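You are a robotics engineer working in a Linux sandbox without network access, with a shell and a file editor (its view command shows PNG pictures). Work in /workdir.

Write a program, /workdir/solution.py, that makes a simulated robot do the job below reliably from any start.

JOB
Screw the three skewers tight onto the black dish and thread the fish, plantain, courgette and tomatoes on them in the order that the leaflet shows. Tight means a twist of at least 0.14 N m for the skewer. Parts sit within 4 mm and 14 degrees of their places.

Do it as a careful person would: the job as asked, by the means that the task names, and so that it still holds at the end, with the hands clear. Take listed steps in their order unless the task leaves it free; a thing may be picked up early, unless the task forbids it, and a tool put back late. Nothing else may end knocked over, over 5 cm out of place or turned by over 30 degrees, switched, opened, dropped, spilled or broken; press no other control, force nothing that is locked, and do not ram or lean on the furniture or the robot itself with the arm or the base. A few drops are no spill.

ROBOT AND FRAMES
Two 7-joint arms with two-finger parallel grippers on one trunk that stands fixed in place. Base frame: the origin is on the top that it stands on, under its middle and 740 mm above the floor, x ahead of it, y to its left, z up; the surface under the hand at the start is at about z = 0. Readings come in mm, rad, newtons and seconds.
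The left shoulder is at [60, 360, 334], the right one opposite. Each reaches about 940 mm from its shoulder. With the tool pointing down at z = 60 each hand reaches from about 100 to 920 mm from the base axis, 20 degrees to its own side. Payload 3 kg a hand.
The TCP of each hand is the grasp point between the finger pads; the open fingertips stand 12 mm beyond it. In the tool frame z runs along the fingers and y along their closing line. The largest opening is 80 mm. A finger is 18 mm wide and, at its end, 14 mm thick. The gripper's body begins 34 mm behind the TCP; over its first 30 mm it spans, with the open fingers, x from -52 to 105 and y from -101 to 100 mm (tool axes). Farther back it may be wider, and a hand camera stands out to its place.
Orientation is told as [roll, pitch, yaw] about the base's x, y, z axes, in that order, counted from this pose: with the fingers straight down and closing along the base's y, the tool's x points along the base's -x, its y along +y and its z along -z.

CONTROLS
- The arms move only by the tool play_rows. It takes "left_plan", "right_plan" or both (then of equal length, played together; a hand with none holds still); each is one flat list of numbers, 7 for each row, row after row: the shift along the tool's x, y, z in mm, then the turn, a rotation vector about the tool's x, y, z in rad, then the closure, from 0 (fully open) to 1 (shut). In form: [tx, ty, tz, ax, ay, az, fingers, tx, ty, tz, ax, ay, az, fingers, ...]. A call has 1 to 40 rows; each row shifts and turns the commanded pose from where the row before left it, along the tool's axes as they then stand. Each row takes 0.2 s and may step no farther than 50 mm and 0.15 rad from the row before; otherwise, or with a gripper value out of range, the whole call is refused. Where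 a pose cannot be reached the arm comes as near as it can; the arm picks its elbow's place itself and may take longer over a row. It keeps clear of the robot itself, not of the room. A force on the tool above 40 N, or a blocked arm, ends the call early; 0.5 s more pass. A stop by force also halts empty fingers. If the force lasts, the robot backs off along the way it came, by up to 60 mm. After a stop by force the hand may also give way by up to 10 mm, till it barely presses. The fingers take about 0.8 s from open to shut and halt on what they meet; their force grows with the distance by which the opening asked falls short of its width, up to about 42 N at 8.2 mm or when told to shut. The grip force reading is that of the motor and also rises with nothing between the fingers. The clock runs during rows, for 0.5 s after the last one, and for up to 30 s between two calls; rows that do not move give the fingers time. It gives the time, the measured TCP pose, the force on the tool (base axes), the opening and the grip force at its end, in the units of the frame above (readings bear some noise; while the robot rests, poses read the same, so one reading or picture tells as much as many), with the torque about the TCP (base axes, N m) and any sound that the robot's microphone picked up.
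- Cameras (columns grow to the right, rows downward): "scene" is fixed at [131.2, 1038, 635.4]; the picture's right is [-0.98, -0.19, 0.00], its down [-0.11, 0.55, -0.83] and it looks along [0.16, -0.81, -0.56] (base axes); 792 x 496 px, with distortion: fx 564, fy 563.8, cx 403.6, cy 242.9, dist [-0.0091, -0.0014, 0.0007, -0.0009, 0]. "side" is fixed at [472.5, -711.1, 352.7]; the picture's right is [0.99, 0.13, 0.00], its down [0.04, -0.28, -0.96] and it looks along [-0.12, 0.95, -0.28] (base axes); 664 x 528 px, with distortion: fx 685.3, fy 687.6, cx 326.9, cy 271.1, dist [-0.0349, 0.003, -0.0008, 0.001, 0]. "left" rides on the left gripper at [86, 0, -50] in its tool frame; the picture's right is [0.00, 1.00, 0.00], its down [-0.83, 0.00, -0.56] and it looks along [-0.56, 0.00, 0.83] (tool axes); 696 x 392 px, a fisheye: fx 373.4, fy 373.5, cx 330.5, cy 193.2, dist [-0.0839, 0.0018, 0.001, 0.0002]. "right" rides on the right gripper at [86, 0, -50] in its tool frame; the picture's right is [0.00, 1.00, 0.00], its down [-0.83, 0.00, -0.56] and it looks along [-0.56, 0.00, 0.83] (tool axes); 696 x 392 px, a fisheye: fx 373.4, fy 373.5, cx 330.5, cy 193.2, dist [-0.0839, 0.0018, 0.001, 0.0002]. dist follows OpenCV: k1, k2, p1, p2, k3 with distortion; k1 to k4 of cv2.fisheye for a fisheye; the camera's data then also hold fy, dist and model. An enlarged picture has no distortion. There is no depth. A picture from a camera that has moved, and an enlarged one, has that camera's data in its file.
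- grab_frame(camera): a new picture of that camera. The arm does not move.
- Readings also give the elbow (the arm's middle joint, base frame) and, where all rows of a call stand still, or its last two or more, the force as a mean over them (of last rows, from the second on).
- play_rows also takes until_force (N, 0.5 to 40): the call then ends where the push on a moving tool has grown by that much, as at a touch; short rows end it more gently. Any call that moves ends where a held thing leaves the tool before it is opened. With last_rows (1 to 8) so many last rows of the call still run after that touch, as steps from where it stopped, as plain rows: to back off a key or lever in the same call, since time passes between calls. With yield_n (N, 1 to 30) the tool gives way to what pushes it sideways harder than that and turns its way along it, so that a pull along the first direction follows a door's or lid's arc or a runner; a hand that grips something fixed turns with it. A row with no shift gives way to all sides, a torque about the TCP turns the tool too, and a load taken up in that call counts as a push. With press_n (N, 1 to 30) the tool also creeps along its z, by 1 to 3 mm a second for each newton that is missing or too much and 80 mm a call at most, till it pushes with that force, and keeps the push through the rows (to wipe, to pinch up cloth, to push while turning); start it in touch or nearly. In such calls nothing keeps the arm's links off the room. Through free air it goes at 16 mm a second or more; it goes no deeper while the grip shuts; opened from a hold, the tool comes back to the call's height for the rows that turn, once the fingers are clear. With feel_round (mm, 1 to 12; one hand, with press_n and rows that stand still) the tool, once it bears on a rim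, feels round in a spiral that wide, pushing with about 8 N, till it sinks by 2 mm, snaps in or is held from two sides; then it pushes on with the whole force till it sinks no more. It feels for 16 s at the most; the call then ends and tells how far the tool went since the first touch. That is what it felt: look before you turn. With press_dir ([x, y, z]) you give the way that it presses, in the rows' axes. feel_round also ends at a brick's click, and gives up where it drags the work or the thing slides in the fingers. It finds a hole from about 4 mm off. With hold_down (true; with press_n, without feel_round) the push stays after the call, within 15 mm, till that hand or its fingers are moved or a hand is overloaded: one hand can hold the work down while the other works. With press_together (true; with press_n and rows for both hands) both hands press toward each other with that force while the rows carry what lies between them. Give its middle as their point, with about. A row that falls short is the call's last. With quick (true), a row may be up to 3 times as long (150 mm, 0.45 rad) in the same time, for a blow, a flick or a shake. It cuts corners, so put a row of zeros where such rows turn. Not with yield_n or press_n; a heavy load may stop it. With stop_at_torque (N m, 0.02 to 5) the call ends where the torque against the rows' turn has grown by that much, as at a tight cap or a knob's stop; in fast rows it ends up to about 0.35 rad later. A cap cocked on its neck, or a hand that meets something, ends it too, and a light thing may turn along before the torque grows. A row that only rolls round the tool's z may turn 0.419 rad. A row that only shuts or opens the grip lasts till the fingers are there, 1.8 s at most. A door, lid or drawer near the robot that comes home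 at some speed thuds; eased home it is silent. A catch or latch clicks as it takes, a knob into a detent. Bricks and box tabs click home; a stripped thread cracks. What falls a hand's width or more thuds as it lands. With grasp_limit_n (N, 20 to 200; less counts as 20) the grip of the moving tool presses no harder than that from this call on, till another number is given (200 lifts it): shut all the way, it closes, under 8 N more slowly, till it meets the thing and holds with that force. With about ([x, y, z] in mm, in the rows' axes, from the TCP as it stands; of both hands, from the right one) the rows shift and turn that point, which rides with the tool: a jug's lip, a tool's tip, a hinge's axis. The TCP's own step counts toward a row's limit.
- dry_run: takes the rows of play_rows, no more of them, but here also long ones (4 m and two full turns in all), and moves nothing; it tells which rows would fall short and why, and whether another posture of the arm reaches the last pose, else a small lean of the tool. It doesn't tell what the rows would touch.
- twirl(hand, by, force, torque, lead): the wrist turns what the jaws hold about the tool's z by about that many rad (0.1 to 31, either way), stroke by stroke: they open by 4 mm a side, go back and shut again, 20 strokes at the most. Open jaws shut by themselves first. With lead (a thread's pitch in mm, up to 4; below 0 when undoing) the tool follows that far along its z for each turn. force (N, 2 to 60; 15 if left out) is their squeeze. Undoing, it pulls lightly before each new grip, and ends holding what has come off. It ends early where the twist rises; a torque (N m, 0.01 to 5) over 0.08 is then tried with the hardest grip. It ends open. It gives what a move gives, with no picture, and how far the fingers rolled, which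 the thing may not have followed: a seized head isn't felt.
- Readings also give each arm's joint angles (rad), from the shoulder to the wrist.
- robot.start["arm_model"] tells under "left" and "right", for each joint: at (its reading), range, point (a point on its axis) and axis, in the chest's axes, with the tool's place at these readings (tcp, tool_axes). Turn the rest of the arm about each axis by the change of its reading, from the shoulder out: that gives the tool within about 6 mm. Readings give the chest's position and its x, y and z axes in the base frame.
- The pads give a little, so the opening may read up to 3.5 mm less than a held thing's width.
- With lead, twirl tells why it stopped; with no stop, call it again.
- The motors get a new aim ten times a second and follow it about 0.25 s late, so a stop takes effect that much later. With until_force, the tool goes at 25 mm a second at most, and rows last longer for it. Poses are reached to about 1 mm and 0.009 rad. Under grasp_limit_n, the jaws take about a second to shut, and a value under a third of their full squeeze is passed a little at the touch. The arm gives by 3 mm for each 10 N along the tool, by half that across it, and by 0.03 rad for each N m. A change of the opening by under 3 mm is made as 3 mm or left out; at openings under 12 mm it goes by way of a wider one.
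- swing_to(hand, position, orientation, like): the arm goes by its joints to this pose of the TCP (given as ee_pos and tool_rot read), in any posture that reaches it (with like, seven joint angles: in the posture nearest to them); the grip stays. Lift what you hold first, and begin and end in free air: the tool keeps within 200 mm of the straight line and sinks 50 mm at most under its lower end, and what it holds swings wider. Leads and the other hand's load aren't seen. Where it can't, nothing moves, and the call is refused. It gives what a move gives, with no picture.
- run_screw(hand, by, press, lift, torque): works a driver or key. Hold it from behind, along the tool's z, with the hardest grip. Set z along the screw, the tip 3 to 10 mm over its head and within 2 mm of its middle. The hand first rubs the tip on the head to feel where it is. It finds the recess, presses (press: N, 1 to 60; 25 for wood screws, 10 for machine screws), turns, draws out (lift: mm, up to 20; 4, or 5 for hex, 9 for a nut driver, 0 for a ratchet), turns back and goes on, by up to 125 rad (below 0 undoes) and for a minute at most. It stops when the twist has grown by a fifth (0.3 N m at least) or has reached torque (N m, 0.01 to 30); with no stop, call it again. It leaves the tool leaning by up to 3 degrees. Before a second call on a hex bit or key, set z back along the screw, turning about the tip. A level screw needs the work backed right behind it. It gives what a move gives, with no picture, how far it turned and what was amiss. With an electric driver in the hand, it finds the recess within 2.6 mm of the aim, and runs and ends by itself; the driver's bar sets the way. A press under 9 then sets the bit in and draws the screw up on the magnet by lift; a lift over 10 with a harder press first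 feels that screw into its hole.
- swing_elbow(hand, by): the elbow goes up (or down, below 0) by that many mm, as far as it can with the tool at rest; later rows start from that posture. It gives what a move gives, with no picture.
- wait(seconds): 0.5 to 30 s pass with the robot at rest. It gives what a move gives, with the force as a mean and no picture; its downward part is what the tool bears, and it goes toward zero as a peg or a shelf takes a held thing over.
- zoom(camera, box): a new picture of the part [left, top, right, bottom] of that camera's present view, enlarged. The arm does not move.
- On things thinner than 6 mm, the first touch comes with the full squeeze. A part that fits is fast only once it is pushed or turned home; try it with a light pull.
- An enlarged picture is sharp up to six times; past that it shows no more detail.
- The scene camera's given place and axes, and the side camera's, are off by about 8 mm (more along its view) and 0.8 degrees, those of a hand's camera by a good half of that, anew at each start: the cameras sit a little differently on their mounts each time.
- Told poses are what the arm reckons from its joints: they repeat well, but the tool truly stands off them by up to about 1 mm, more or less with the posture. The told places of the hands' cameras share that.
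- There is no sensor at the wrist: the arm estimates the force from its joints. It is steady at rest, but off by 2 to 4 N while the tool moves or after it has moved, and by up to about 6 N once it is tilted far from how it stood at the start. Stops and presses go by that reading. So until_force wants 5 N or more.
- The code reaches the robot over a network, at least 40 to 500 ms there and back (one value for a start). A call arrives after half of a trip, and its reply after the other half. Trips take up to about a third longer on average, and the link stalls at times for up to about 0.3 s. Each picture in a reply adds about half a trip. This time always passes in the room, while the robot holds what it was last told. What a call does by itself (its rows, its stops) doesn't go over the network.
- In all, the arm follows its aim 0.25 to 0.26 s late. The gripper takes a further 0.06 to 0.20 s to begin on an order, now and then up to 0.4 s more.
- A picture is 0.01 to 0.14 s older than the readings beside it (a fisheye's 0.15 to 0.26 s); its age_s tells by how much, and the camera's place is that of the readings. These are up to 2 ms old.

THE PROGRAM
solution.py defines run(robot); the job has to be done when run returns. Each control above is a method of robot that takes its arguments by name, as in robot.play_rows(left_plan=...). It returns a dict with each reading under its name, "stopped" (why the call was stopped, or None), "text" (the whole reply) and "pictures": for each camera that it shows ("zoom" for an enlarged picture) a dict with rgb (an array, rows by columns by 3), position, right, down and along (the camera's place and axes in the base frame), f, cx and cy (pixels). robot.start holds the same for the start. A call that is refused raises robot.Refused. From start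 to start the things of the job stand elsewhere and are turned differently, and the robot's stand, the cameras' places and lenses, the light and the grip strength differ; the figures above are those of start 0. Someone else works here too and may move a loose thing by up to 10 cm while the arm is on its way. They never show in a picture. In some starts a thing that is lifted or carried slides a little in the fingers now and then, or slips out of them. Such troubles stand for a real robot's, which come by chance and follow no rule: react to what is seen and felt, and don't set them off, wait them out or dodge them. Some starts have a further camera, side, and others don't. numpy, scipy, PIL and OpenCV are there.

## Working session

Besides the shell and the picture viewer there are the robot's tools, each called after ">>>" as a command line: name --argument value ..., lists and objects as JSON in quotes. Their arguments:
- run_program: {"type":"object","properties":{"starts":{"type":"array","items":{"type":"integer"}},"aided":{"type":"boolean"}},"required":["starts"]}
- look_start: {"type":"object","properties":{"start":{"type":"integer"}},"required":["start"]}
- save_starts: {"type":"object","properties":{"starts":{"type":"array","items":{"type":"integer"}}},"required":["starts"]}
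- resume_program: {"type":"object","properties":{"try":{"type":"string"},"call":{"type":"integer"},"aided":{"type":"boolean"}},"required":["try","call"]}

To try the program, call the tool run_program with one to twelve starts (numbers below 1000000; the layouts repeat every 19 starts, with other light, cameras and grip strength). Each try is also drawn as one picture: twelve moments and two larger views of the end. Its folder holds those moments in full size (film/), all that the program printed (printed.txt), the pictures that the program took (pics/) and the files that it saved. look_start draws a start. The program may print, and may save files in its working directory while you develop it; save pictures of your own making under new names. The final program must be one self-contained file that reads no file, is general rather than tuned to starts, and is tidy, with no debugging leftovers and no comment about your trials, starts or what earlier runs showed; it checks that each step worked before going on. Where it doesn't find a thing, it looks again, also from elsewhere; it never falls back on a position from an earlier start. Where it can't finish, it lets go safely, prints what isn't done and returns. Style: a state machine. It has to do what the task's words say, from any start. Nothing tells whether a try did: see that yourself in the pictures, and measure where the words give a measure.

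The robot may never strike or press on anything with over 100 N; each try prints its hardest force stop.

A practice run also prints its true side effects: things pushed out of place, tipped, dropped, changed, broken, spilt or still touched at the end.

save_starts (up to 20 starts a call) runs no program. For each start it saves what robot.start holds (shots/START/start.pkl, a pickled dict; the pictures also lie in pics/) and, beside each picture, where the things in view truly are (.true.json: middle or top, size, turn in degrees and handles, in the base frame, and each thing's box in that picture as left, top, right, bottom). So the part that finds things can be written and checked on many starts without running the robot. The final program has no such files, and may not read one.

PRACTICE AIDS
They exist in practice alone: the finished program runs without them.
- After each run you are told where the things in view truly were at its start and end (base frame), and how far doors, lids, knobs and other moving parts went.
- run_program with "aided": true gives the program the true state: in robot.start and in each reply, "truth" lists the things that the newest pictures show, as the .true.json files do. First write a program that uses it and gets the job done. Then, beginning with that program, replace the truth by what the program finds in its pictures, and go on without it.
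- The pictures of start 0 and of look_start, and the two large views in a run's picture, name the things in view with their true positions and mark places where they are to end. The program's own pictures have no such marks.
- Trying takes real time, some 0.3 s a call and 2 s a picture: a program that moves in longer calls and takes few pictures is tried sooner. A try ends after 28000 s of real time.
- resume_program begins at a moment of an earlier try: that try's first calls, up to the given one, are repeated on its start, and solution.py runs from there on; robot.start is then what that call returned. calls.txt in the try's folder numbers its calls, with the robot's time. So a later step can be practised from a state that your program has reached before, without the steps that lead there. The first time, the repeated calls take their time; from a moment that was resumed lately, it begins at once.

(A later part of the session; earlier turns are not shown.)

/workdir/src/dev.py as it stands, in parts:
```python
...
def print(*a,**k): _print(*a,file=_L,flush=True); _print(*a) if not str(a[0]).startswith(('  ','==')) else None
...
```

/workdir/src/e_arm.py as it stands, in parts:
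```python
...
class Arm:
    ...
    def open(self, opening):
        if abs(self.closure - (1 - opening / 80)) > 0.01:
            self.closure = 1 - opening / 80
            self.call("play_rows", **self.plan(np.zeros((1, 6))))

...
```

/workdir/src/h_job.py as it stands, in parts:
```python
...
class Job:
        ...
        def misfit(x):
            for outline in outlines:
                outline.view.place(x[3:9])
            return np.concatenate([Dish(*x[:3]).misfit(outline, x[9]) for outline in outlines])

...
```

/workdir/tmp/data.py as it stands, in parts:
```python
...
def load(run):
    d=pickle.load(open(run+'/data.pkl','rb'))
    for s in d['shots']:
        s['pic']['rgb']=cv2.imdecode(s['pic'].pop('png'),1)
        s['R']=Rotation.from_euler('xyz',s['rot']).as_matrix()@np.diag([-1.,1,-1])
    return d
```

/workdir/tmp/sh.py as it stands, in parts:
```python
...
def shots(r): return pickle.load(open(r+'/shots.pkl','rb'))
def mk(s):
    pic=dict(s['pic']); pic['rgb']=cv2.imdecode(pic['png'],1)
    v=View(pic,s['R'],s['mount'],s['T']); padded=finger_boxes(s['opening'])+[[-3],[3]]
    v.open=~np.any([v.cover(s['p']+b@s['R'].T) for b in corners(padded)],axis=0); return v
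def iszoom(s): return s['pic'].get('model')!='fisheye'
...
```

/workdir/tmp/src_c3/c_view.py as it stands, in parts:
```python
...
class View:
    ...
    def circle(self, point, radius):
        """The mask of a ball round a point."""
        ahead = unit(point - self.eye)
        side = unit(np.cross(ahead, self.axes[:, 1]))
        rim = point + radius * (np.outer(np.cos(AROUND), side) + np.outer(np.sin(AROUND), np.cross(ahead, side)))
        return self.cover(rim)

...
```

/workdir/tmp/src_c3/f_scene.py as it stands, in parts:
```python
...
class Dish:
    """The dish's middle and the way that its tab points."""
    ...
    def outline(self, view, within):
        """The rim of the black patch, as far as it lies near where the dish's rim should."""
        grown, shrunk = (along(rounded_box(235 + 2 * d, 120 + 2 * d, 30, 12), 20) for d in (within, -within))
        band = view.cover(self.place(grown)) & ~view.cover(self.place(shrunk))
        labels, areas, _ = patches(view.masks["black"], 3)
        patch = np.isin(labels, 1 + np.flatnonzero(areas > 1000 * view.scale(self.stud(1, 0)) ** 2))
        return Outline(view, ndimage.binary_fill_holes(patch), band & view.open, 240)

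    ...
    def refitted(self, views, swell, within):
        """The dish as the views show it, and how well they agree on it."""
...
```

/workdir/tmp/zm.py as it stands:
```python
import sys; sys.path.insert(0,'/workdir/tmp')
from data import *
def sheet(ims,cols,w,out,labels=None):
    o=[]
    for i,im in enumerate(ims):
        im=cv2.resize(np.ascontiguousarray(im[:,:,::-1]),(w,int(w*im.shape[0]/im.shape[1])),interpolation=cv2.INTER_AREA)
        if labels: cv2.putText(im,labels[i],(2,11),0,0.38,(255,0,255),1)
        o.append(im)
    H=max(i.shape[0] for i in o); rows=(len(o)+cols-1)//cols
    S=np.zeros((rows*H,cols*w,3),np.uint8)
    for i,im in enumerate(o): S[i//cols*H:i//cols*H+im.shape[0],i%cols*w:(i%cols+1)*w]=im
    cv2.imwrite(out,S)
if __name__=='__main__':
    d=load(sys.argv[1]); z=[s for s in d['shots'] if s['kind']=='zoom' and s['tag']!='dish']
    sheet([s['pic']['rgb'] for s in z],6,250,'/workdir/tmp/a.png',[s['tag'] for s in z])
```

```bash
cd /workdir; tmp/lg 029_start21 60 480 | grep -v " fit \|^ #.*uf': 8\|descent" | cut -c1-150 | head -190
```

```text
== #67 t=100 locate right ('skewer', ([431., -479., 30.]), 1)
== #75 t=108 pick right ('skewer', ([432., -478., 30.]), 1)
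 pick skewer [431.7 -477.7 30.5] d [-0.2 0.5 0. ] tilt 0 yaw 0 q 0.70 || err [-1.3 1.3 -0.5] tilt 0 yaw -99.0
 #82 {'lim': 200} [432.3, -478.2, 133.0] F [-2.0, 1.1, -0.8] Tz 0.13 op 5.0 23.5 
== #84 t=122 carry right ('skewer', ([432., -478., 30.]), 1)
== #85 t=125 align right ('skewer', ([432., -478., 30.]), 1)
 dish [354.42 -78.98 4.73] d [0.59 -0.63 -0.01] q 0.77
 find_nut skewer [353.1 -77.5 229.4] d [-1.1 0.8 1.9] tilt 0 yaw 76 q 0.94 || err [-2.9 -0.5 1.4] tilt 0 yaw -23.0
 dish [354.06 -79.31 4.73] d [-0.35 -0.33 0. ] q 0.84
 find_nut skewer [354.1 -79.2 57.2] d [0. 0.1 -1.3] tilt 0 yaw 76 q 0.92 || err [-2.9 -0.2 1.2] tilt 0 yaw -23.0
== #93 t=131 seat right ('skewer', ([432., -478., 30.]), 1)
 #94 {'uf': 6} [355.2, -79.8, 142.1] F [-0.4, -0.2, -5.0] Tz 0.12 op 5.0 24.5 TOUCH11
== #94 t=134 screw right 
 #95 twirl {} [355.6, -79.3, 140.9] F [-2.1, -1.9, -1.2] Tz 0.01 op 12.0 0.0 fingers rolled: 17.453 | strokes: 7
 TRUTH twirl [([356.0, -91.0, 15.0], -89.0, 0), ([356.0, -79.0, 91.0], 57.0, 0)]
 #97 twirl {} [355.0, -80.8, 140.5] F [-0.2, -0.5, -0.7] Tz -0.09 op 12.0 0.2 fingers rolled: 2.147 | strokes: 3
 TRUTH twirl [([356.0, -93.0, 15.0], -89.0, 0), ([356.0, -81.0, 91.0], -3.0, 0)]
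== #101 t=219 tighten right 
 dish [355.73 -80.76 4.73] d [1.66 -1.44 -0. ] q 0.85
 #108 {'lim': 32} [355.4, -80.6, 37.9] F [-2.0, -0.1, 0.5] Tz 0.15 op 25.0 24.2 
 twist 0.23
 #112 {'lim': 32} [355.5, -81.3, 36.8] F [0.2, -0.6, 0.3] Tz 0.33 op 25.2 24.3 
 twist 0.12
 #116 {'lim': 32} [355.3, -81.0, 36.9] F [-1.7, 1.3, -1.5] Tz 0.12 op 25.2 24.4 
 twist -0.02
 #120 {'lim': 32} [356.4, -81.1, 36.6] F [-2.9, 0.4, -2.1] Tz 0.13 op 25.0 23.6 
 twist 0.01
 #124 {'lim': 32} [355.9, -78.3, 37.0] F [2.2, 1.2, -0.6] Tz 0.1 op 25.0 24.6 
 twist 0.00
 #128 {'lim': 32} [356.1, -80.8, 37.2] F [1.8, 2.8, -1.4] Tz 0.12 op 24.7 24.1 
 twist 0.06
 #132 {'lim': 32} [356.2, -80.3, 37.0] F [0.6, 0.8, -0.3] Tz 0.0 op 24.7 23.8 
 twist 0.05
 #136 {'lim': 32} [356.1, -78.9, 36.4] F [-0.6, 2.0, -1.1] Tz 0.11 op 25.0 23.8 
 twist 0.10
 TRUTH tighten [([356.0, -90.0, 15.0], -90.0, 0), ([356.0, -78.0, 91.0], -25.0, 0)]
== #142 t=282 screw right 
 dish [355.5 -77.33 4.71] d [-0.23 3.43 -0.01] q 0.82
 #148 {'lim': 200} [355.6, -77.4, 141.9] F [-0.1, -1.9, 0.1] Tz 0.04 op 5.0 23.6 
 #149 twirl {} [356.3, -77.1, 142.2] F [-1.3, -0.3, -1.2] Tz -0.01 op 12.0 0.0 it turns too hard, or the strokes slip, at about 0.15 N m fingers rolle
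 TRUTH twirl [([356.0, -90.0, 15.0], -90.0, 0), ([356.0, -77.0, 91.0], -25.0, 0)]
== #153 t=323 tighten right 
 dish [355.59 -77.39 4.71] d [0.09 -0.05 0. ] q 0.84
 #160 {'lim': 32} [356.3, -78.6, 36.0] F [-2.8, -0.3, 0.5] Tz 0.22 op 25.2 24.2 
 twist 0.13
 #164 {'lim': 32} [355.9, -77.5, 37.3] F [0.8, 2.4, -1.7] Tz 0.17 op 25.0 24.5 
 twist 0.06
 #168 {'lim': 32} [356.1, -76.4, 36.5] F [-1.1, 1.4, -1.1] Tz -0.03 op 25.0 24.2 
 twist 0.19
 #172 {'lim': 32} [355.8, -76.6, 37.8] F [-1.2, 0.5, -0.5] Tz 0.34 op 24.7 23.6 
 twist 0.15
 #176 {'lim': 32} [355.8, -75.3, 35.8] F [-1.4, 0.2, -0.4] Tz 0.07 op 25.2 24.7 
 twist 0.04
 #180 {'lim': 32} [356.6, -78.2, 36.5] F [2.4, 1.8, 0.7] Tz 0.16 op 24.7 24.3 
 twist 0.03
 #184 {'lim': 32} [355.5, -75.3, 37.1] F [-1.4, 1.7, -1.0] Tz 0.09 op 25.0 23.9 
 twist 0.12
 #188 {'lim': 32} [356.6, -76.2, 36.1] F [-4.6, 0.3, -1.0] Tz 0.27 op 25.0 24.2 
 twist 0.08
 TRUTH tighten [([357.0, -86.0, 15.0], -90.0, 0), ([357.0, -74.0, 91.0], -25.0, 0)]
== #194 t=386 screw right 
 dish [356.11 -73.66 4.7 ] d [0.52 3.72 -0.01] q 0.79
 #200 {'lim': 200} [356.5, -73.7, 141.8] F [-0.4, -0.7, -1.0] Tz 0.08 op 5.0 23.9 
 #201 twirl {} [355.8, -73.8, 141.2] F [-1.4, 0.7, -1.1] Tz -0.07 op 12.0 0.0 fingers rolled: 9.512 | strokes: 10
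 TRUTH twirl [([356.0, -86.0, 15.0], -90.0, 0), ([356.0, -74.0, 91.0], -25.0, 0)]
 #203 twirl {} [356.9, -73.2, 140.5] F [-1.6, -1.2, -2.5] Tz -0.04 op 12.0 0.0 it turns too hard, or the strokes slip, at about 0.10 N m fingers rolle
 TRUTH twirl [([357.0, -86.0, 15.0], -91.0, 0), ([357.0, -74.0, 91.0], -26.0, 0)]
== #207 t=495 tighten right 
 dish [356.35 -74.01 4.7 ] d [0.24 -0.34 -0. ] q 0.78
 #214 {'lim': 32} [356.1, -73.7, 39.0] F [2.1, 2.7, -0.5] Tz -0.04 op 25.2 24.1 
 twist 0.18
 #218 {'lim': 32} [356.9, -75.7, 35.0] F [1.4, 3.2, -0.2] Tz -0.02 op 25.4 24.0 
 twist 0.16
 #222 {'lim': 32} [355.8, -74.0, 37.1] F [-2.5, -2.0, -1.8] Tz 0.04 op 25.2 24.4 
 twist 0.28
 TRUTH tighten [([355.0, -87.0, 15.0], -91.0, 0), ([355.0, -75.0, 91.0], -26.0, 0)]
== #228 t=529 locate right ('skewer', ([358., -467., 30.]), 0)
== #237 t=538 pick right ('skewer', ([359., -468., 30.]), 0)
 pick skewer [357.6 -466.1 30.5] d [-1.2 1.7 0. ] tilt 0 yaw 0 q 0.66 || err [-1.4 0.9 -0.5] tilt 0 yaw -99.0
 #244 {'lim': 200} [358.4, -466.3, 132.0] F [-1.0, -0.3, 0.1] Tz 0.07 op 5.0 23.7 
== #246 t=555 carry right ('skewer', ([358., -467., 30.]), 0)
== #247 t=558 align right ('skewer', ([358., -467., 30.]), 0)
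 dish [354.51 -75.43 4.7 ] d [-1.84 -1.43 -0. ] q 0.73
 find_nut skewer [356. -0.5 230.9] d [-1.5 -0.2 2.8] tilt 0 yaw 59 q 0.92 || err [-2. -0.5 2.9] tilt 0 yaw -39.0
 dish [354.48 -74.72 4.7 ] d [-0.03 0.72 -0. ] q 0.76
 find_nut skewer [356. -1.1 58.2] d [-0.1 0.2 -1.1] tilt 0 yaw 59 q 0.87 || err [-2. -0.1 2.2] tilt 0 yaw -39.0
== #255 t=564 seat right ('skewer', ([358., -467., 30.]), 0)
 #256 {'uf': 6} [356.2, -1.0, 141.0] F [-1.6, 0.3, 0.2] Tz 0.02 op 5.0 24.0 TOUCH11
== #259 t=570 screw right 
 dish [355.09 -75.28 4.69] d [0.62 -0.57 -0.01] q 0.74
 #265 {'lim': 200} [356.0, -1.1, 141.6] F [-1.8, 0.1, -0.7] Tz -0.04 op 5.0 23.9 
 #266 twirl {} [357.1, 0.0, 139.2] F [-1.4, -1.3, 0.0] Tz -0.02 op 12.0 0.0 fingers rolled: 17.279 | strokes: 7
 TRUTH twirl [([357.0, 0.0, 91.0], 56.0, 0)]
 #268 twirl {} [356.6, -0.1, 139.4] F [-0.1, 0.1, 0.0] Tz -0.07 op 12.0 0.1 fingers rolled: 2.321 | strokes: 3
 TRUTH twirl [([357.0, 0.0, 91.0], -18.0, 0)]
== #272 t=667 tighten right 
 dish [355.94 -75.11 4.7 ] d [0.85 0.17 0. ] q 0.80
 #279 {'lim': 32} [359.0, -1.6, 36.4] F [-1.2, 0.8, -0.3] Tz 0.22 op 25.4 23.8 
 twist 0.28
 #283 {'lim': 32} [356.8, -1.9, 37.4] F [-0.6, 0.1, -1.0] Tz -0.03 op 25.4 23.9 
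 twist 0.19
 #287 {'lim': 32} [356.5, -0.7, 36.3] F [-1.3, -4.3, -0.7] Tz 0.13 op 25.4 24.2 
 twist 0.23
 TRUTH tighten [([358.0, 0.0, 91.0], -40.0, 0)]
== #293 t=703 locate right ('skewer', ([287., -455., 30.]), 2)
== #302 t=714 pick right ('skewer', ([284., -456., 30.]), 2)
 pick skewer [283.3 -454.3 30.5] d [-1. 1.5 0. ] tilt 0 yaw 0 q 0.73 || err [-1.7 0.7 -0.5] tilt 0 yaw -99.0
 #309 {'lim': 200} [283.6, -455.3, 133.0] F [-1.0, 0.4, -0.8] Tz 0.13 op 5.0 23.9 
== #311 t=730 carry right ('skewer', ([284., -455., 30.]), 2)
== #312 t=732 align right ('skewer', ([284., -455., 30.]), 2)
 dish [355.57 -75.04 4.69] d [-0.37 0.08 -0. ] q 0.73
 find_nut skewer [354.6 -147.6 230. ] d [-0.8 1. 2.7] tilt 0 yaw 29 q 0.92 || err [-1.4 1.4 3. ] tilt 0 yaw -70.0
 dish [355.44 -74.36 4.69] d [-0.13 0.68 -0. ] q 0.84
 find_nut skewer [354.2 -148.1 57.6] d [0. -0.1 -1.1] tilt 0 yaw 29 q 0.89 || err [-1.8 0.9 1.6] tilt 0 yaw -71.0
== #320 t=738 seat right ('skewer', ([284., -455., 30.]), 2)
 #321 {'uf': 6} [354.0, -149.5, 141.8] F [-2.0, 2.5, 0.9] Tz 0.37 op 5.0 23.5 TOUCH11
== #324 t=744 screw right 
 dish [355.81 -74.03 4.69] d [0.38 0.33 -0. ] q 0.80
 #330 {'lim': 200} [354.6, -148.4, 142.2] F [1.9, -1.8, -0.6] Tz 0.1 op 4.8 24.4 
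 #331 twirl {} [354.2, -149.1, 139.7] F [-0.2, 0.2, -2.2] Tz 0.08 op 12.0 0.1 fingers rolled: 17.453 | strokes: 7
 TRUTH twirl [([354.0, -149.0, 91.0], 9.0, 0)]
 #333 twirl {} [354.1, -148.9, 140.4] F [-0.6, -1.3, -1.7] Tz 0.07 op 12.0 0.0 fingers rolled: 2.147 | strokes: 3
 TRUTH twirl [([354.0, -149.0, 91.0], -50.0, 0)]
== #337 t=840 tighten right 
 dish [355.1 -72.97 4.69] d [-0.71 1.06 -0. ] q 0.83
 #344 {'lim': 32} [352.9, -146.5, 38.2] F [-5.1, -2.9, 0.2] Tz -0.06 op 25.2 24.0 
 twist 0.09
 #348 {'lim': 32} [353.5, -146.7, 36.8] F [0.6, 1.0, 1.2] Tz -0.07 op 25.2 24.1 
 twist 0.13
 #352 {'lim': 32} [353.3, -147.9, 37.2] F [-1.3, 0.4, 0.3] Tz -0.19 op 25.2 24.5 
 twist -0.05
 #356 {'lim': 32} [353.0, -146.5, 36.4] F [-3.7, -0.3, -1.5] Tz -0.09 op 25.2 23.9 
 twist 0.05
 #360 {'lim': 32} [353.4, -147.0, 37.1] F [-1.7, -0.6, 0.7] Tz -0.15 op 25.0 24.5 
 twist 0.12
 #364 {'lim': 32} [353.8, -147.5, 36.7] F [0.9, -0.8, 0.5] Tz -0.03 op 25.2 23.8 
 twist 0.13
 #368 {'lim': 32} [353.4, -146.6, 37.2] F [-3.1, 0.3, -2.7] Tz -0.13 op 25.0 24.1 
 twist 0.14
 #372 {'lim': 32} [353.4, -148.1, 37.3] F [2.0, 1.0, 1.0] Tz -0.08 op 25.2 24.0 
 twist 0.11
 TRUTH tighten [([355.0, -149.0, 91.0], -71.0, 0)]
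== #378 t=900 screw right 
 dish [355.97 -73.26 4.69] d [0.87 -0.29 -0. ] q 0.75
 #384 {'lim': 200} [354.3, -147.5, 141.5] F [0.1, -3.3, -0.8] Tz 0.02 op 4.8 23.6 
 #385 twirl {} [354.0, -148.1, 141.2] F [0.7, -0.1, -1.2] Tz 0.06 op 12.0 0.1 it turns too hard, or the strokes slip, at about 0.13 N m fingers rolled
 TRUTH twirl [([354.0, -148.0, 91.0], -71.0, 0)]
== #389 t=940 tighten right 
 dish [354.77 -72.58 4.69] d [-1.2 0.68 -0. ] q 0.83
 #396 {'lim': 32} [352.1, -145.9, 38.1] F [-2.7, -2.1, -0.2] Tz 0.0 op 24.7 24.1 
 twist 0.20
 #400 {'lim': 32} [352.8, -146.6, 36.9] F [-1.7, -0.9, -0.8] Tz -0.07 op 25.2 23.5 
 twist 0.22
 #404 {'lim': 32} [353.0, -146.3, 36.9] F [-2.8, -2.3, -0.2] Tz -0.11 op 25.2 24.1 
 twist 0.06
 TRUTH tighten [([355.0, -147.0, 91.0], -71.0, 0)]
== #410 t=972 locate right ('plantain', ([525., -137., 20.]), 0)
== #419 t=980 pick right ('plantain', ([526., -137., 10.]), 0)
 pick plantain [524.5 -136.7 10.5] d [-1.3 -0.1 0. ] tilt 0 yaw 53 q 0.88 || err [-1.5 0.3 -0.5] tilt 0 yaw 52.0
 #426 {'lim': 20} [525.4, -136.6, 16.2] F [-1.1, -0.4, 0.5] Tz 0.17 op 38.9 18.6 
== #428 t=995 carry right ('plantain', ([525., -137., 10.]), 0)
== #429 t=998 align right ('plantain', ([525., -137., 10.]), 0)
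 dish [356.4 -71.73 4.69] d [1.63 0.85 0. ] q 0.77
 slide -0.6 grip 38.9 19.0 err [-1.1 0. -0.3] tilt 0 yaw -21.0
 dish [356.3 -71.48 4.69] d [-0.11 0.25 -0. ] q 0.76
 slide -1.1 grip 38.9 19.0 err [-0.8 0.6 0.6] tilt 0 yaw -21.0
== #435 t=1003 thread right ('plantain', ([525., -137., 10.]), 0)
 #438 {'uf': 6} [358.3, 2.1, 167.2] F [0.2, -0.9, -0.7] Tz 0.1 op 38.9 18.8 
 depth 12.0 off [0.2 0.3] 
 #439 {'uf': 6} [358.1, 2.0, 133.8] F [-1.6, -0.6, -1.1] Tz 0.1 op 38.9 19.2 
 depth 45.4 off [-0. 0.2] 
== #442 t=1014 inspect right ('plantain', ([525., -137., 10.]), 0)
 inspect plantain [358.2 3.3 50. ] d [0.2 1.3 3. ] tilt 0 yaw -93 q 0.92 || err [-0.8 1.3 3. ] tilt 0 yaw -22.0
 TRUTH inspect [([359.0, 2.0, 47.0], -22.0, 0), ([358.0, 3.0, 91.0], -40.0, 0)]
== #446 t=1015 locate right ('courgette', ([425., -544., 20.]), 1)
== #455 t=1025 pick right ('courgette', ([427., -543., 8.]), 1)
 pick courgette [427.2 -542.7 8.5] d [0.3 0.2 0. ] tilt 0 yaw 112 q 0.86 || err [0.2 1.3 -0.5] tilt 0 yaw 116.0
 #462 {'lim': 20} [427.9, -542.2, 14.3] F [-1.1, 0.1, 0.1] Tz 0.19 op 40.8 17.8 
== #464 t=1040 carry right ('courgette', ([427., -543., 8.]), 1)
== #465 t=1043 align right ('courgette', ([427., -543., 8.]), 1)
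 dish [355.74 -72.11 4.69] d [-0.56 -0.63 -0. ] q 0.72
 slide -0.2 grip 40.8 18.2 err [-1.5 -1. -0.5] tilt 0 yaw -103.0
 dish [356.08 -72.42 4.69] d [0.34 -0.31 0. ] q 0.70
 slide 0.2 grip 40.8 18.0 err [-0.7 -1.6 -0.1] tilt 0 yaw -103.0
== #471 t=1048 thread right ('courgette', ([427., -543., 8.]), 1)
 #474 {'uf': 6} [355.3, -72.8, 166.0] F [-0.1, -0.5, -1.3] Tz 0.05 op 40.6 17.3 
 depth 11.3 off [-0.3 0.1] 
 #475 {'uf': 6} [355.3, -73.4, 133.5] F [-0.9, 0.5, -0.4] Tz 0.22 op 40.6 17.8 
 depth 43.8 off [-0.3 -0.5] 
== #478 t=1058 inspect right ('courgette', ([427., -543., 8.]), 1)
```

```bash
cd /workdir; tmp/lg 029_start3 60 330 | grep -v " fit \|lim': 32\|dish" | cut -c1-170 | head -120
```

```text
== #66 t=102 locate right ('skewer', ([448., -378., 30.]), 1)
== #74 t=112 pick right ('skewer', ([449., -375., 30.]), 1)
 descent right [449. -375. 133.] yaw -0 lean 15 roll 0 (([-26.5, 0. , 99. ]), ([0.26, 0. , -0.97]))
 pick skewer [448.2 -375.1 30.5] d [-0.7 0.3 0. ] tilt 0 yaw 0 q 0.74 || err [-0.8 0.9 -0.5] tilt 0 yaw -84.0
 #80 {'uf': 8} [448.1, -374.8, 133.4] F [0.1, 1.4, 1.0] Tz 0.12 op 26.2 0.1 
 #81 {'lim': 200} [447.9, -374.9, 132.9] F [-0.2, 1.0, 0.9] Tz 0.1 op 5.0 22.8 
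== #83 t=126 carry right ('skewer', ([449., -375., 30.]), 1)
 descent right [232. -93. 139.] yaw 61 lean 15 roll 0 (([-27.1, 0. , 98.7]), ([0.26, 0. , -0.97]))
== #84 t=128 align right ('skewer', ([449., -375., 30.]), 1)
 find_nut skewer [230.3 -93. 232.7] d [-2.2 -0.7 5.4] tilt 0 yaw 61 q 0.75 || err [-1.7 -1. 4.7] tilt 0 yaw -23.0
 find_nut skewer [232. -94.4 57.4] d [0.5 0.4 -1. ] tilt 0 yaw 61 q 0.87 || err [-2. -0.4 4.4] tilt 0 yaw -23.0
== #92 t=134 seat right ('skewer', ([449., -375., 30.]), 1)
 #93 {'uf': 6} [233.5, -93.7, 142.0] F [-0.4, 1.1, 1.1] Tz 0.05 op 5.0 23.6 TOUCH10
== #96 t=140 screw right 
 descent left [232. -93. 142.] yaw -75 lean 0 roll 0 None
 #103 {'uf': 8} [233.3, -91.8, 142.7] F [-1.6, -0.1, 1.2] Tz 0.32 op 40.0 0.0 
 #104 {'lim': 200} [233.4, -91.8, 142.7] F [-1.3, -0.1, 1.3] Tz 0.31 op 5.0 23.3 
 #105 twirl {} [233.5, -92.1, 140.0] F [-1.5, -0.8, 0.7] Tz 0.13 op 11.9 0.0 it turns too hard, or the strokes slip, at about 0.09 N m fingers rolled: 18.326 | strokes: 8
 TRUTH twirl [([234.0, -105.0, 15.0], -89.0, 0), ([234.0, -93.0, 91.0], -1.0, 0)]
== #109 t=231 tighten left 
 descent left [233. -92. 37.] yaw 46 lean 40 roll -7 None
 #115 {'uf': 8} [233.2, -91.8, 38.5] F [0.0, -3.5, 1.8] Tz 0.05 op 39.9 0.0 
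 twist 0.21
 twist -0.03
 twist 0.09
 twist 0.19
 twist 0.11
 twist 0.10
 twist 0.18
 twist 0.15
 TRUTH tighten [([233.0, -105.0, 15.0], -89.0, 0), ([233.0, -93.0, 91.0], -20.0, 0)]
== #151 t=303 locate right ('skewer', ([522., -371., 30.]), 0)
== #160 t=313 pick right ('skewer', ([524., -368., 30.]), 0)
 descent right [524. -368. 133.] yaw -0 lean 0 roll 0 (([0. , 0. , 102.5]), ([0., 0., -1.]))
 pick skewer [522.8 -367.1 30.5] d [-1.1 0.4 0. ] tilt 0 yaw 0 q 0.85 || err [-1.2 0.9 -0.5] tilt 0 yaw -84.0
 #166 {'uf': 8} [523.1, -367.5, 133.1] F [-1.6, 0.7, 1.2] Tz 0.27 op 26.4 0.1 
 #167 {'lim': 200} [523.1, -367.5, 133.2] F [-1.7, 0.6, 1.2] Tz 0.26 op 5.0 23.4 
== #169 t=326 carry right ('skewer', ([523., -367., 30.]), 0)
 descent right [232. -18. 139.] yaw 61 lean 0 roll 0 (([-0.2, 0. , 102.7]), ([0., 0., -1.]))
== #170 t=329 align right ('skewer', ([523., -367., 30.]), 0)
 find_nut skewer [230.1 -18.1 229.6] d [-2. 0.1 2.2] tilt 0 yaw 61 q 0.93 || err [-1.9 -0.1 2.6] tilt 0 yaw -23.0
 find_nut skewer [232. -19.7 58.3] d [0.3 0.1 -0.5] tilt 0 yaw 60 q 0.92 || err [-2. -0.7 1.3] tilt 0 yaw -23.0
== #178 t=335 seat right ('skewer', ([523., -367., 30.]), 0)
 #179 {'uf': 6} [232.9, -18.3, 142.1] F [0.0, 1.3, 2.0] Tz 0.2 op 5.0 23.0 TOUCH11
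== #179 t=338 screw right 
 #180 twirl {} [234.0, -18.1, 138.3] F [-1.7, -0.1, 0.4] Tz 0.05 op 11.9 0.2 fingers rolled: 17.453 | strokes: 7
 TRUTH twirl [([233.0, -18.0, 91.0], 61.0, 0)]
 #182 twirl {} [233.5, -18.3, 138.2] F [0.0, 0.4, 0.7] Tz 0.09 op 12.0 0.1 fingers rolled: 2.147 | strokes: 3
 TRUTH twirl [([234.0, -18.0, 91.0], -1.0, 0)]
== #186 t=424 tighten right 
 descent right [232. -18. 37.] yaw 31 lean 40 roll 7 None
 #192 {'uf': 8} [232.8, -19.7, 38.0] F [-0.6, 1.2, 2.1] Tz 0.15 op 40.0 0.0 
 twist 0.10
 twist 0.13
 twist 0.04
 twist 0.07
 twist -0.11
 twist -0.13
 twist 0.07
 twist 0.04
 TRUTH tighten [([237.0, -18.0, 91.0], -19.0, 0)]
== #227 t=486 screw right 
 descent right [233. -20. 142.] yaw 60 lean 0 roll 0 None
 #232 {'uf': 8} [236.3, -19.0, 142.4] F [-1.1, 1.2, -0.7] Tz 0.21 op 39.9 0.1 
 #233 {'lim': 200} [236.3, -19.1, 142.5] F [-1.0, 1.3, -0.7] Tz 0.22 op 5.0 23.3 
 #234 twirl {} [236.8, -17.2, 142.0] F [-0.8, 1.1, 1.5] Tz 0.18 op 12.0 0.0 fingers rolled: 17.453 | strokes: 7
 TRUTH twirl [([237.0, -18.0, 91.0], -19.0, 0)]
 #236 twirl {} [236.6, -18.2, 142.1] F [-1.3, 0.8, -1.0] Tz 0.14 op 11.9 0.0 fingers rolled: 2.147 | strokes: 3
 TRUTH twirl [([237.0, -18.0, 91.0], -19.0, 0)]
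== #240 t=589 tighten right 
 descent right [236. -19. 37.] yaw 29 lean 40 roll 7 None
 #246 {'uf': 8} [234.7, -19.6, 37.1] F [-0.7, 1.5, 3.7] Tz 0.14 op 39.9 0.0 
 twist 0.01
 twist -0.15
 twist 0.02
 twist -0.05
 twist 0.05
 twist -0.06
 twist 0.07
 twist -0.03
 TRUTH tighten [([240.0, -19.0, 91.0], -24.0, 0)]
== #281 t=650 screw right 
 descent right [236. -20. 142.] yaw 60 lean 0 roll 0 None
 #286 {'uf': 8} [239.6, -19.5, 142.5] F [-0.5, 2.4, 1.6] Tz 0.26 op 40.1 0.0 
 #287 {'lim': 200} [239.5, -19.5, 142.2] F [-1.1, 3.1, 1.5] Tz 0.24 op 5.0 22.4 
 #288 twirl {} [240.2, -18.1, 142.1] F [-0.6, 2.4, 0.3] Tz 0.02 op 12.0 0.1 it turns too hard, or the strokes slip, at about 0.13 N m fingers rolled: 2.443 | strokes: 4
 TRUTH twirl [([240.0, -19.0, 91.0], -24.0, 0)]
== #292 t=690 tighten right 
 descent right [239. -20. 37.] yaw 28 lean 40 roll 7 None
 #298 {'uf': 8} [238.0, -20.1, 36.9] F [0.0, 1.9, 2.4] Tz 0.1 op 40.0 0.0 
 twist 0.16
 twist 0.05
 twist 0.13
 twist -0.12
 twist -0.06
 twist 0.03
 twist 0.10
 twist -0.09
 TRUTH tighten [([241.0, -19.0, 91.0], -25.0, 0)]
```

```bash
cd /workdir; export OMP_NUM_THREADS=1; tmp/lg 029_start21 478 600 | grep -v " fit \|^ #.*uf': 8" | cut -c1-150 | head -60; python tmp/sh.py 2 696 029_start21:480-580:frame >/dev/null; python - <<'E'
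import pickle
S=pickle.load(open('/workdir/runs/029_start21/shots.pkl','rb')); print([(s['n'],s['state']) for s in S if s['n']>480 and s['state']=='align'])
E
```

```text
== #478 t=1058 inspect right ('courgette', ([427., -543., 8.]), 1)
 inspect courgette [354.9 -72.1 49.2] d [-1.2 0.3 4.2] tilt 0 yaw -89 q 0.90 || err [-2.1 -0.1 4.2] tilt 0 yaw -104.0
 TRUTH inspect [([357.0, -85.0, 15.0], -91.0, 0), ([357.0, -72.0, 45.0], -104.0, 0), ([357.0, -72.0, 91.0], -26.0, 0)]
== #482 t=1060 locate right ('fish', ([455., -81., 20.]), 2)
== #499 t=1082 pick right ('fish', ([455., -80., 12.]), 2)
 descent right [455. -80. 18.] yaw -26 lean 15 roll 0 (([-1.6, 0. , 5.8]), ([0.26, 0. , -0.97]))
 pick fish [455.2 -80. 12.5] d [0.4 0.5 0. ] tilt 0 yaw 154 q 0.89 || err [-0.8 1. -0.5] tilt 0 yaw 154.0
 #506 {'lim': 20} [455.4, -80.7, 18.1] F [-0.9, 0.2, -0.2] Tz -0.02 op 31.2 18.7 
== #508 t=1097 carry right ('fish', ([455., -80., 12.]), 2)
 descent right [354. -145. 134.] yaw 89 lean 15 roll 0 (([-0.9, 0. , 5.6]), ([0.26, 0. , -0.97]))
== #509 t=1100 align right ('fish', ([455., -80., 12.]), 2)
 dish [355.92 -72.47 4.69] d [-0.17 -0.05 0. ] q 0.84
 slide -0.2 grip 31.2 18.0 err [-0.1 -1.3 0.3] tilt 0 yaw -92.0
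 dish [355.66 -72.6 4.69] d [-0.25 -0.13 0. ] q 0.82
 slide 0.1 grip 31.2 18.2 err [-0.2 -1.5 -0.2] tilt 0 yaw -92.0
== #515 t=1104 thread right ('fish', ([455., -80., 12.]), 2)
 #518 {'uf': 6} [355.0, -146.3, 172.8] F [-0.9, 0.3, -0.3] Tz 0.17 op 31.2 17.9 TOUCH12
 depth 8.3 off [0.9 -0.8] STOP
== #521 t=1112 inspect right ('fish', ([455., -80., 12.]), 2)
 inspect fish [353.9 -147.9 49.8] d [-0.2 -1.8 0.8] tilt 0 yaw -79 q 0.67 || err [-2.1 0.1 0.8] tilt 0 yaw -83.0
 TRUTH inspect [([356.0, -148.0, 49.0], -83.0, 0), ([355.0, -147.0, 91.0], -71.0, 0)]
== #525 t=1113 locate right ('fish', ([479., 37., 20.]), 0)
== #542 t=1134 pick right ('fish', ([480., 37., 18.]), 0)
 descent right [478. 37. 27.] yaw -70 lean 44 roll 8 (([-6.4, 0. , 6.4]), ([-0.71, 0. , -0.71]))
 pick fish [480.7 38. 17.7] d [1. 0.9 0. ] tilt 90 yaw -160 q 0.85 || err [-0.3 1. 0.7] tilt 90 yaw 20.0
 #549 {'lim': 20} [478.4, 37.3, 26.9] F [-0.5, -1.8, -0.4] Tz -0.01 op 30.7 17.4 
== #551 t=1154 carry right ('fish', ([480., 38., 18.]), 0)
 no descent
== #551 t=1154 set_down right ('fish', ([480., 38., 18.]), 0)
 descent right [524. -40. 23.] yaw 90 lean -16 roll 0 (([-6.9, 0. , 6.3]), ([-0.71, 0. , -0.71]))
 #554 {'uf': 6} [525.2, -40.3, 22.3] F [-1.6, -1.5, -1.8] Tz 0.12 op 30.7 17.3 
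== #557 t=1167 locate right ('fish', ([525., -32., 18.]), 0)
== #570 t=1180 pick right ('fish', ([524., -37., 12.]), 0)
 descent right [524. -37. 16.] yaw 90 lean 0 roll 0 (([0., 0., 3.]), ([0., 0., -1.]))
 pick fish [524.5 -38.5 12.5] d [0.5 -1.1 0. ] tilt 0 yaw -180 q 0.86 || err [-0.5 -0.5 -0.5] tilt 0 yaw 180.0
 #577 {'lim': 20} [524.7, -38.5, 15.6] F [-1.0, 1.8, 1.9] Tz 0.08 op 31.4 18.3 
== #579 t=1197 carry right ('fish', ([524., -38., 12.]), 0)
 descent right [358. 1. 134.] yaw 179 lean 0 roll 0 (([-0.5, 0. , 3.1]), ([0., 0., -1.]))
== #580 t=1199 align right ('fish', ([524., -38., 12.]), 0)
 dish [356.47 -72.85 4.69] d [0.81 -0.26 -0. ] q 0.51
 dish [356.67 -72.77 4.69] d [0.67 -17.77 -0.02] q 0.38
 dish [356.49 -72.8 4.69] d [-0.18 -0.03 -0. ] q 0.50
align: the dish is not where it was
== #582 t=1200 recover right ('fish', ([524., -38., 12.]), 0)
== #583 t=1202 carry right ('fish', ([524., -38., 12.]), 0)
 descent right [358. 1. 134.] yaw 179 lean 0 roll 0 (([-0.5, 0. , 3.1]), ([0., 0., -1.]))
== #584 t=1202 align right ('fish', ([524., -38., 12.]), 0)
 dish [356.67 -72.75 4.69] d [1.01 -0.15 -0. ] q 0.50
 dish [356.51 -72.73 4.69] d [0.51 -17.73 -0.02] q 0.42
 dish [356.3 -72.65 4.69] d [-0.21 0.08 -0. ] q 0.53
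align: the dish is not where it was
== #586 t=1204 recover right ('fish', ([524., -38., 12.]), 0)
== #587 t=1205 carry right ('fish', ([524., -38., 12.]), 0)
 descent right [358. 1. 134.] yaw 179 lean 0 roll 0 (([-0.5, 0. , 3.1]), ([0., 0., -1.]))
== #588 t=1206 align right ('fish', ([524., -38., 12.]), 0)
 dish [356.38 -72.82 4.69] d [0.71 -0.22 -0. ] q 0.52
 dish [356.65 -72.85 4.69] d [0.65 -17.85 -0.02] q 0.41
 dish [356.44 -72.77 4.69] d [-0.21 0.09 -0. ] q 0.48
align: the dish is not where it was
== #590 t=1207 recover right ('fish', ([524., -38., 12.]), 0)
[(511, 'align'), (514, 'align'), (582, 'align'), (586, 'align'), (590, 'align'), (622, 'align'), (625, 'align'), (630, 'align'), (634, 'align'), (637, 'align'), (674, 'align'), (678, 'align'), (681, 'align')]
```

```bash
cd /workdir; export OMP_NUM_THREADS=1; cat > tmp/t11.py <<'E'
from sh import *
ims=[];lab=[]
for a in sys.argv[1:]:
    r,ns=a.split(':')
    for s in shots('/workdir/runs/'+r):
        if str(s['n']) in ns.split(',') and not iszoom(s):
            v=mk(s); d=Dish(*s['dish']); d2,q=d.refitted([v],s['swell'],10); o=d.outline(v,10); e=d2.misfit(o,s['swell']); im=v.rgb.copy(); im[v.masks['black']]+=np.uint8([0,0,60])
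            for u,x in zip(o.pixels,e): cv2.circle(im,tuple(int(a) for a in u),1,(255,0,0) if x>1 else (0,255,255) if x<-1 else (255,255,0),-1)
            print(s['n'],q,np.percentile(e,[5,25,50,75,95]),s['swell']); ims.append(im); lab.append(str(s['n']))
sheet(ims,2,800,'/workdir/tmp/a.png',lab)
E
cd tmp; python t11.py 029_start21:582,622,625,514
```

```text
514 0.8184992201846123 [-0.62 -0.28 -0.02  0.36  0.77] -0.6806623120925814
582 0.512879385777947 [-6.76 -0.36  0.51  1.01  1.73] -0.6806623120925814
622 0.5431915756785871 [-10.36  -0.17   0.48   0.91   1.38] -0.6806623120925814
625 0.548052071330297 [-5.38 -0.24  0.41  0.93  1.61] -0.6806623120925814
```

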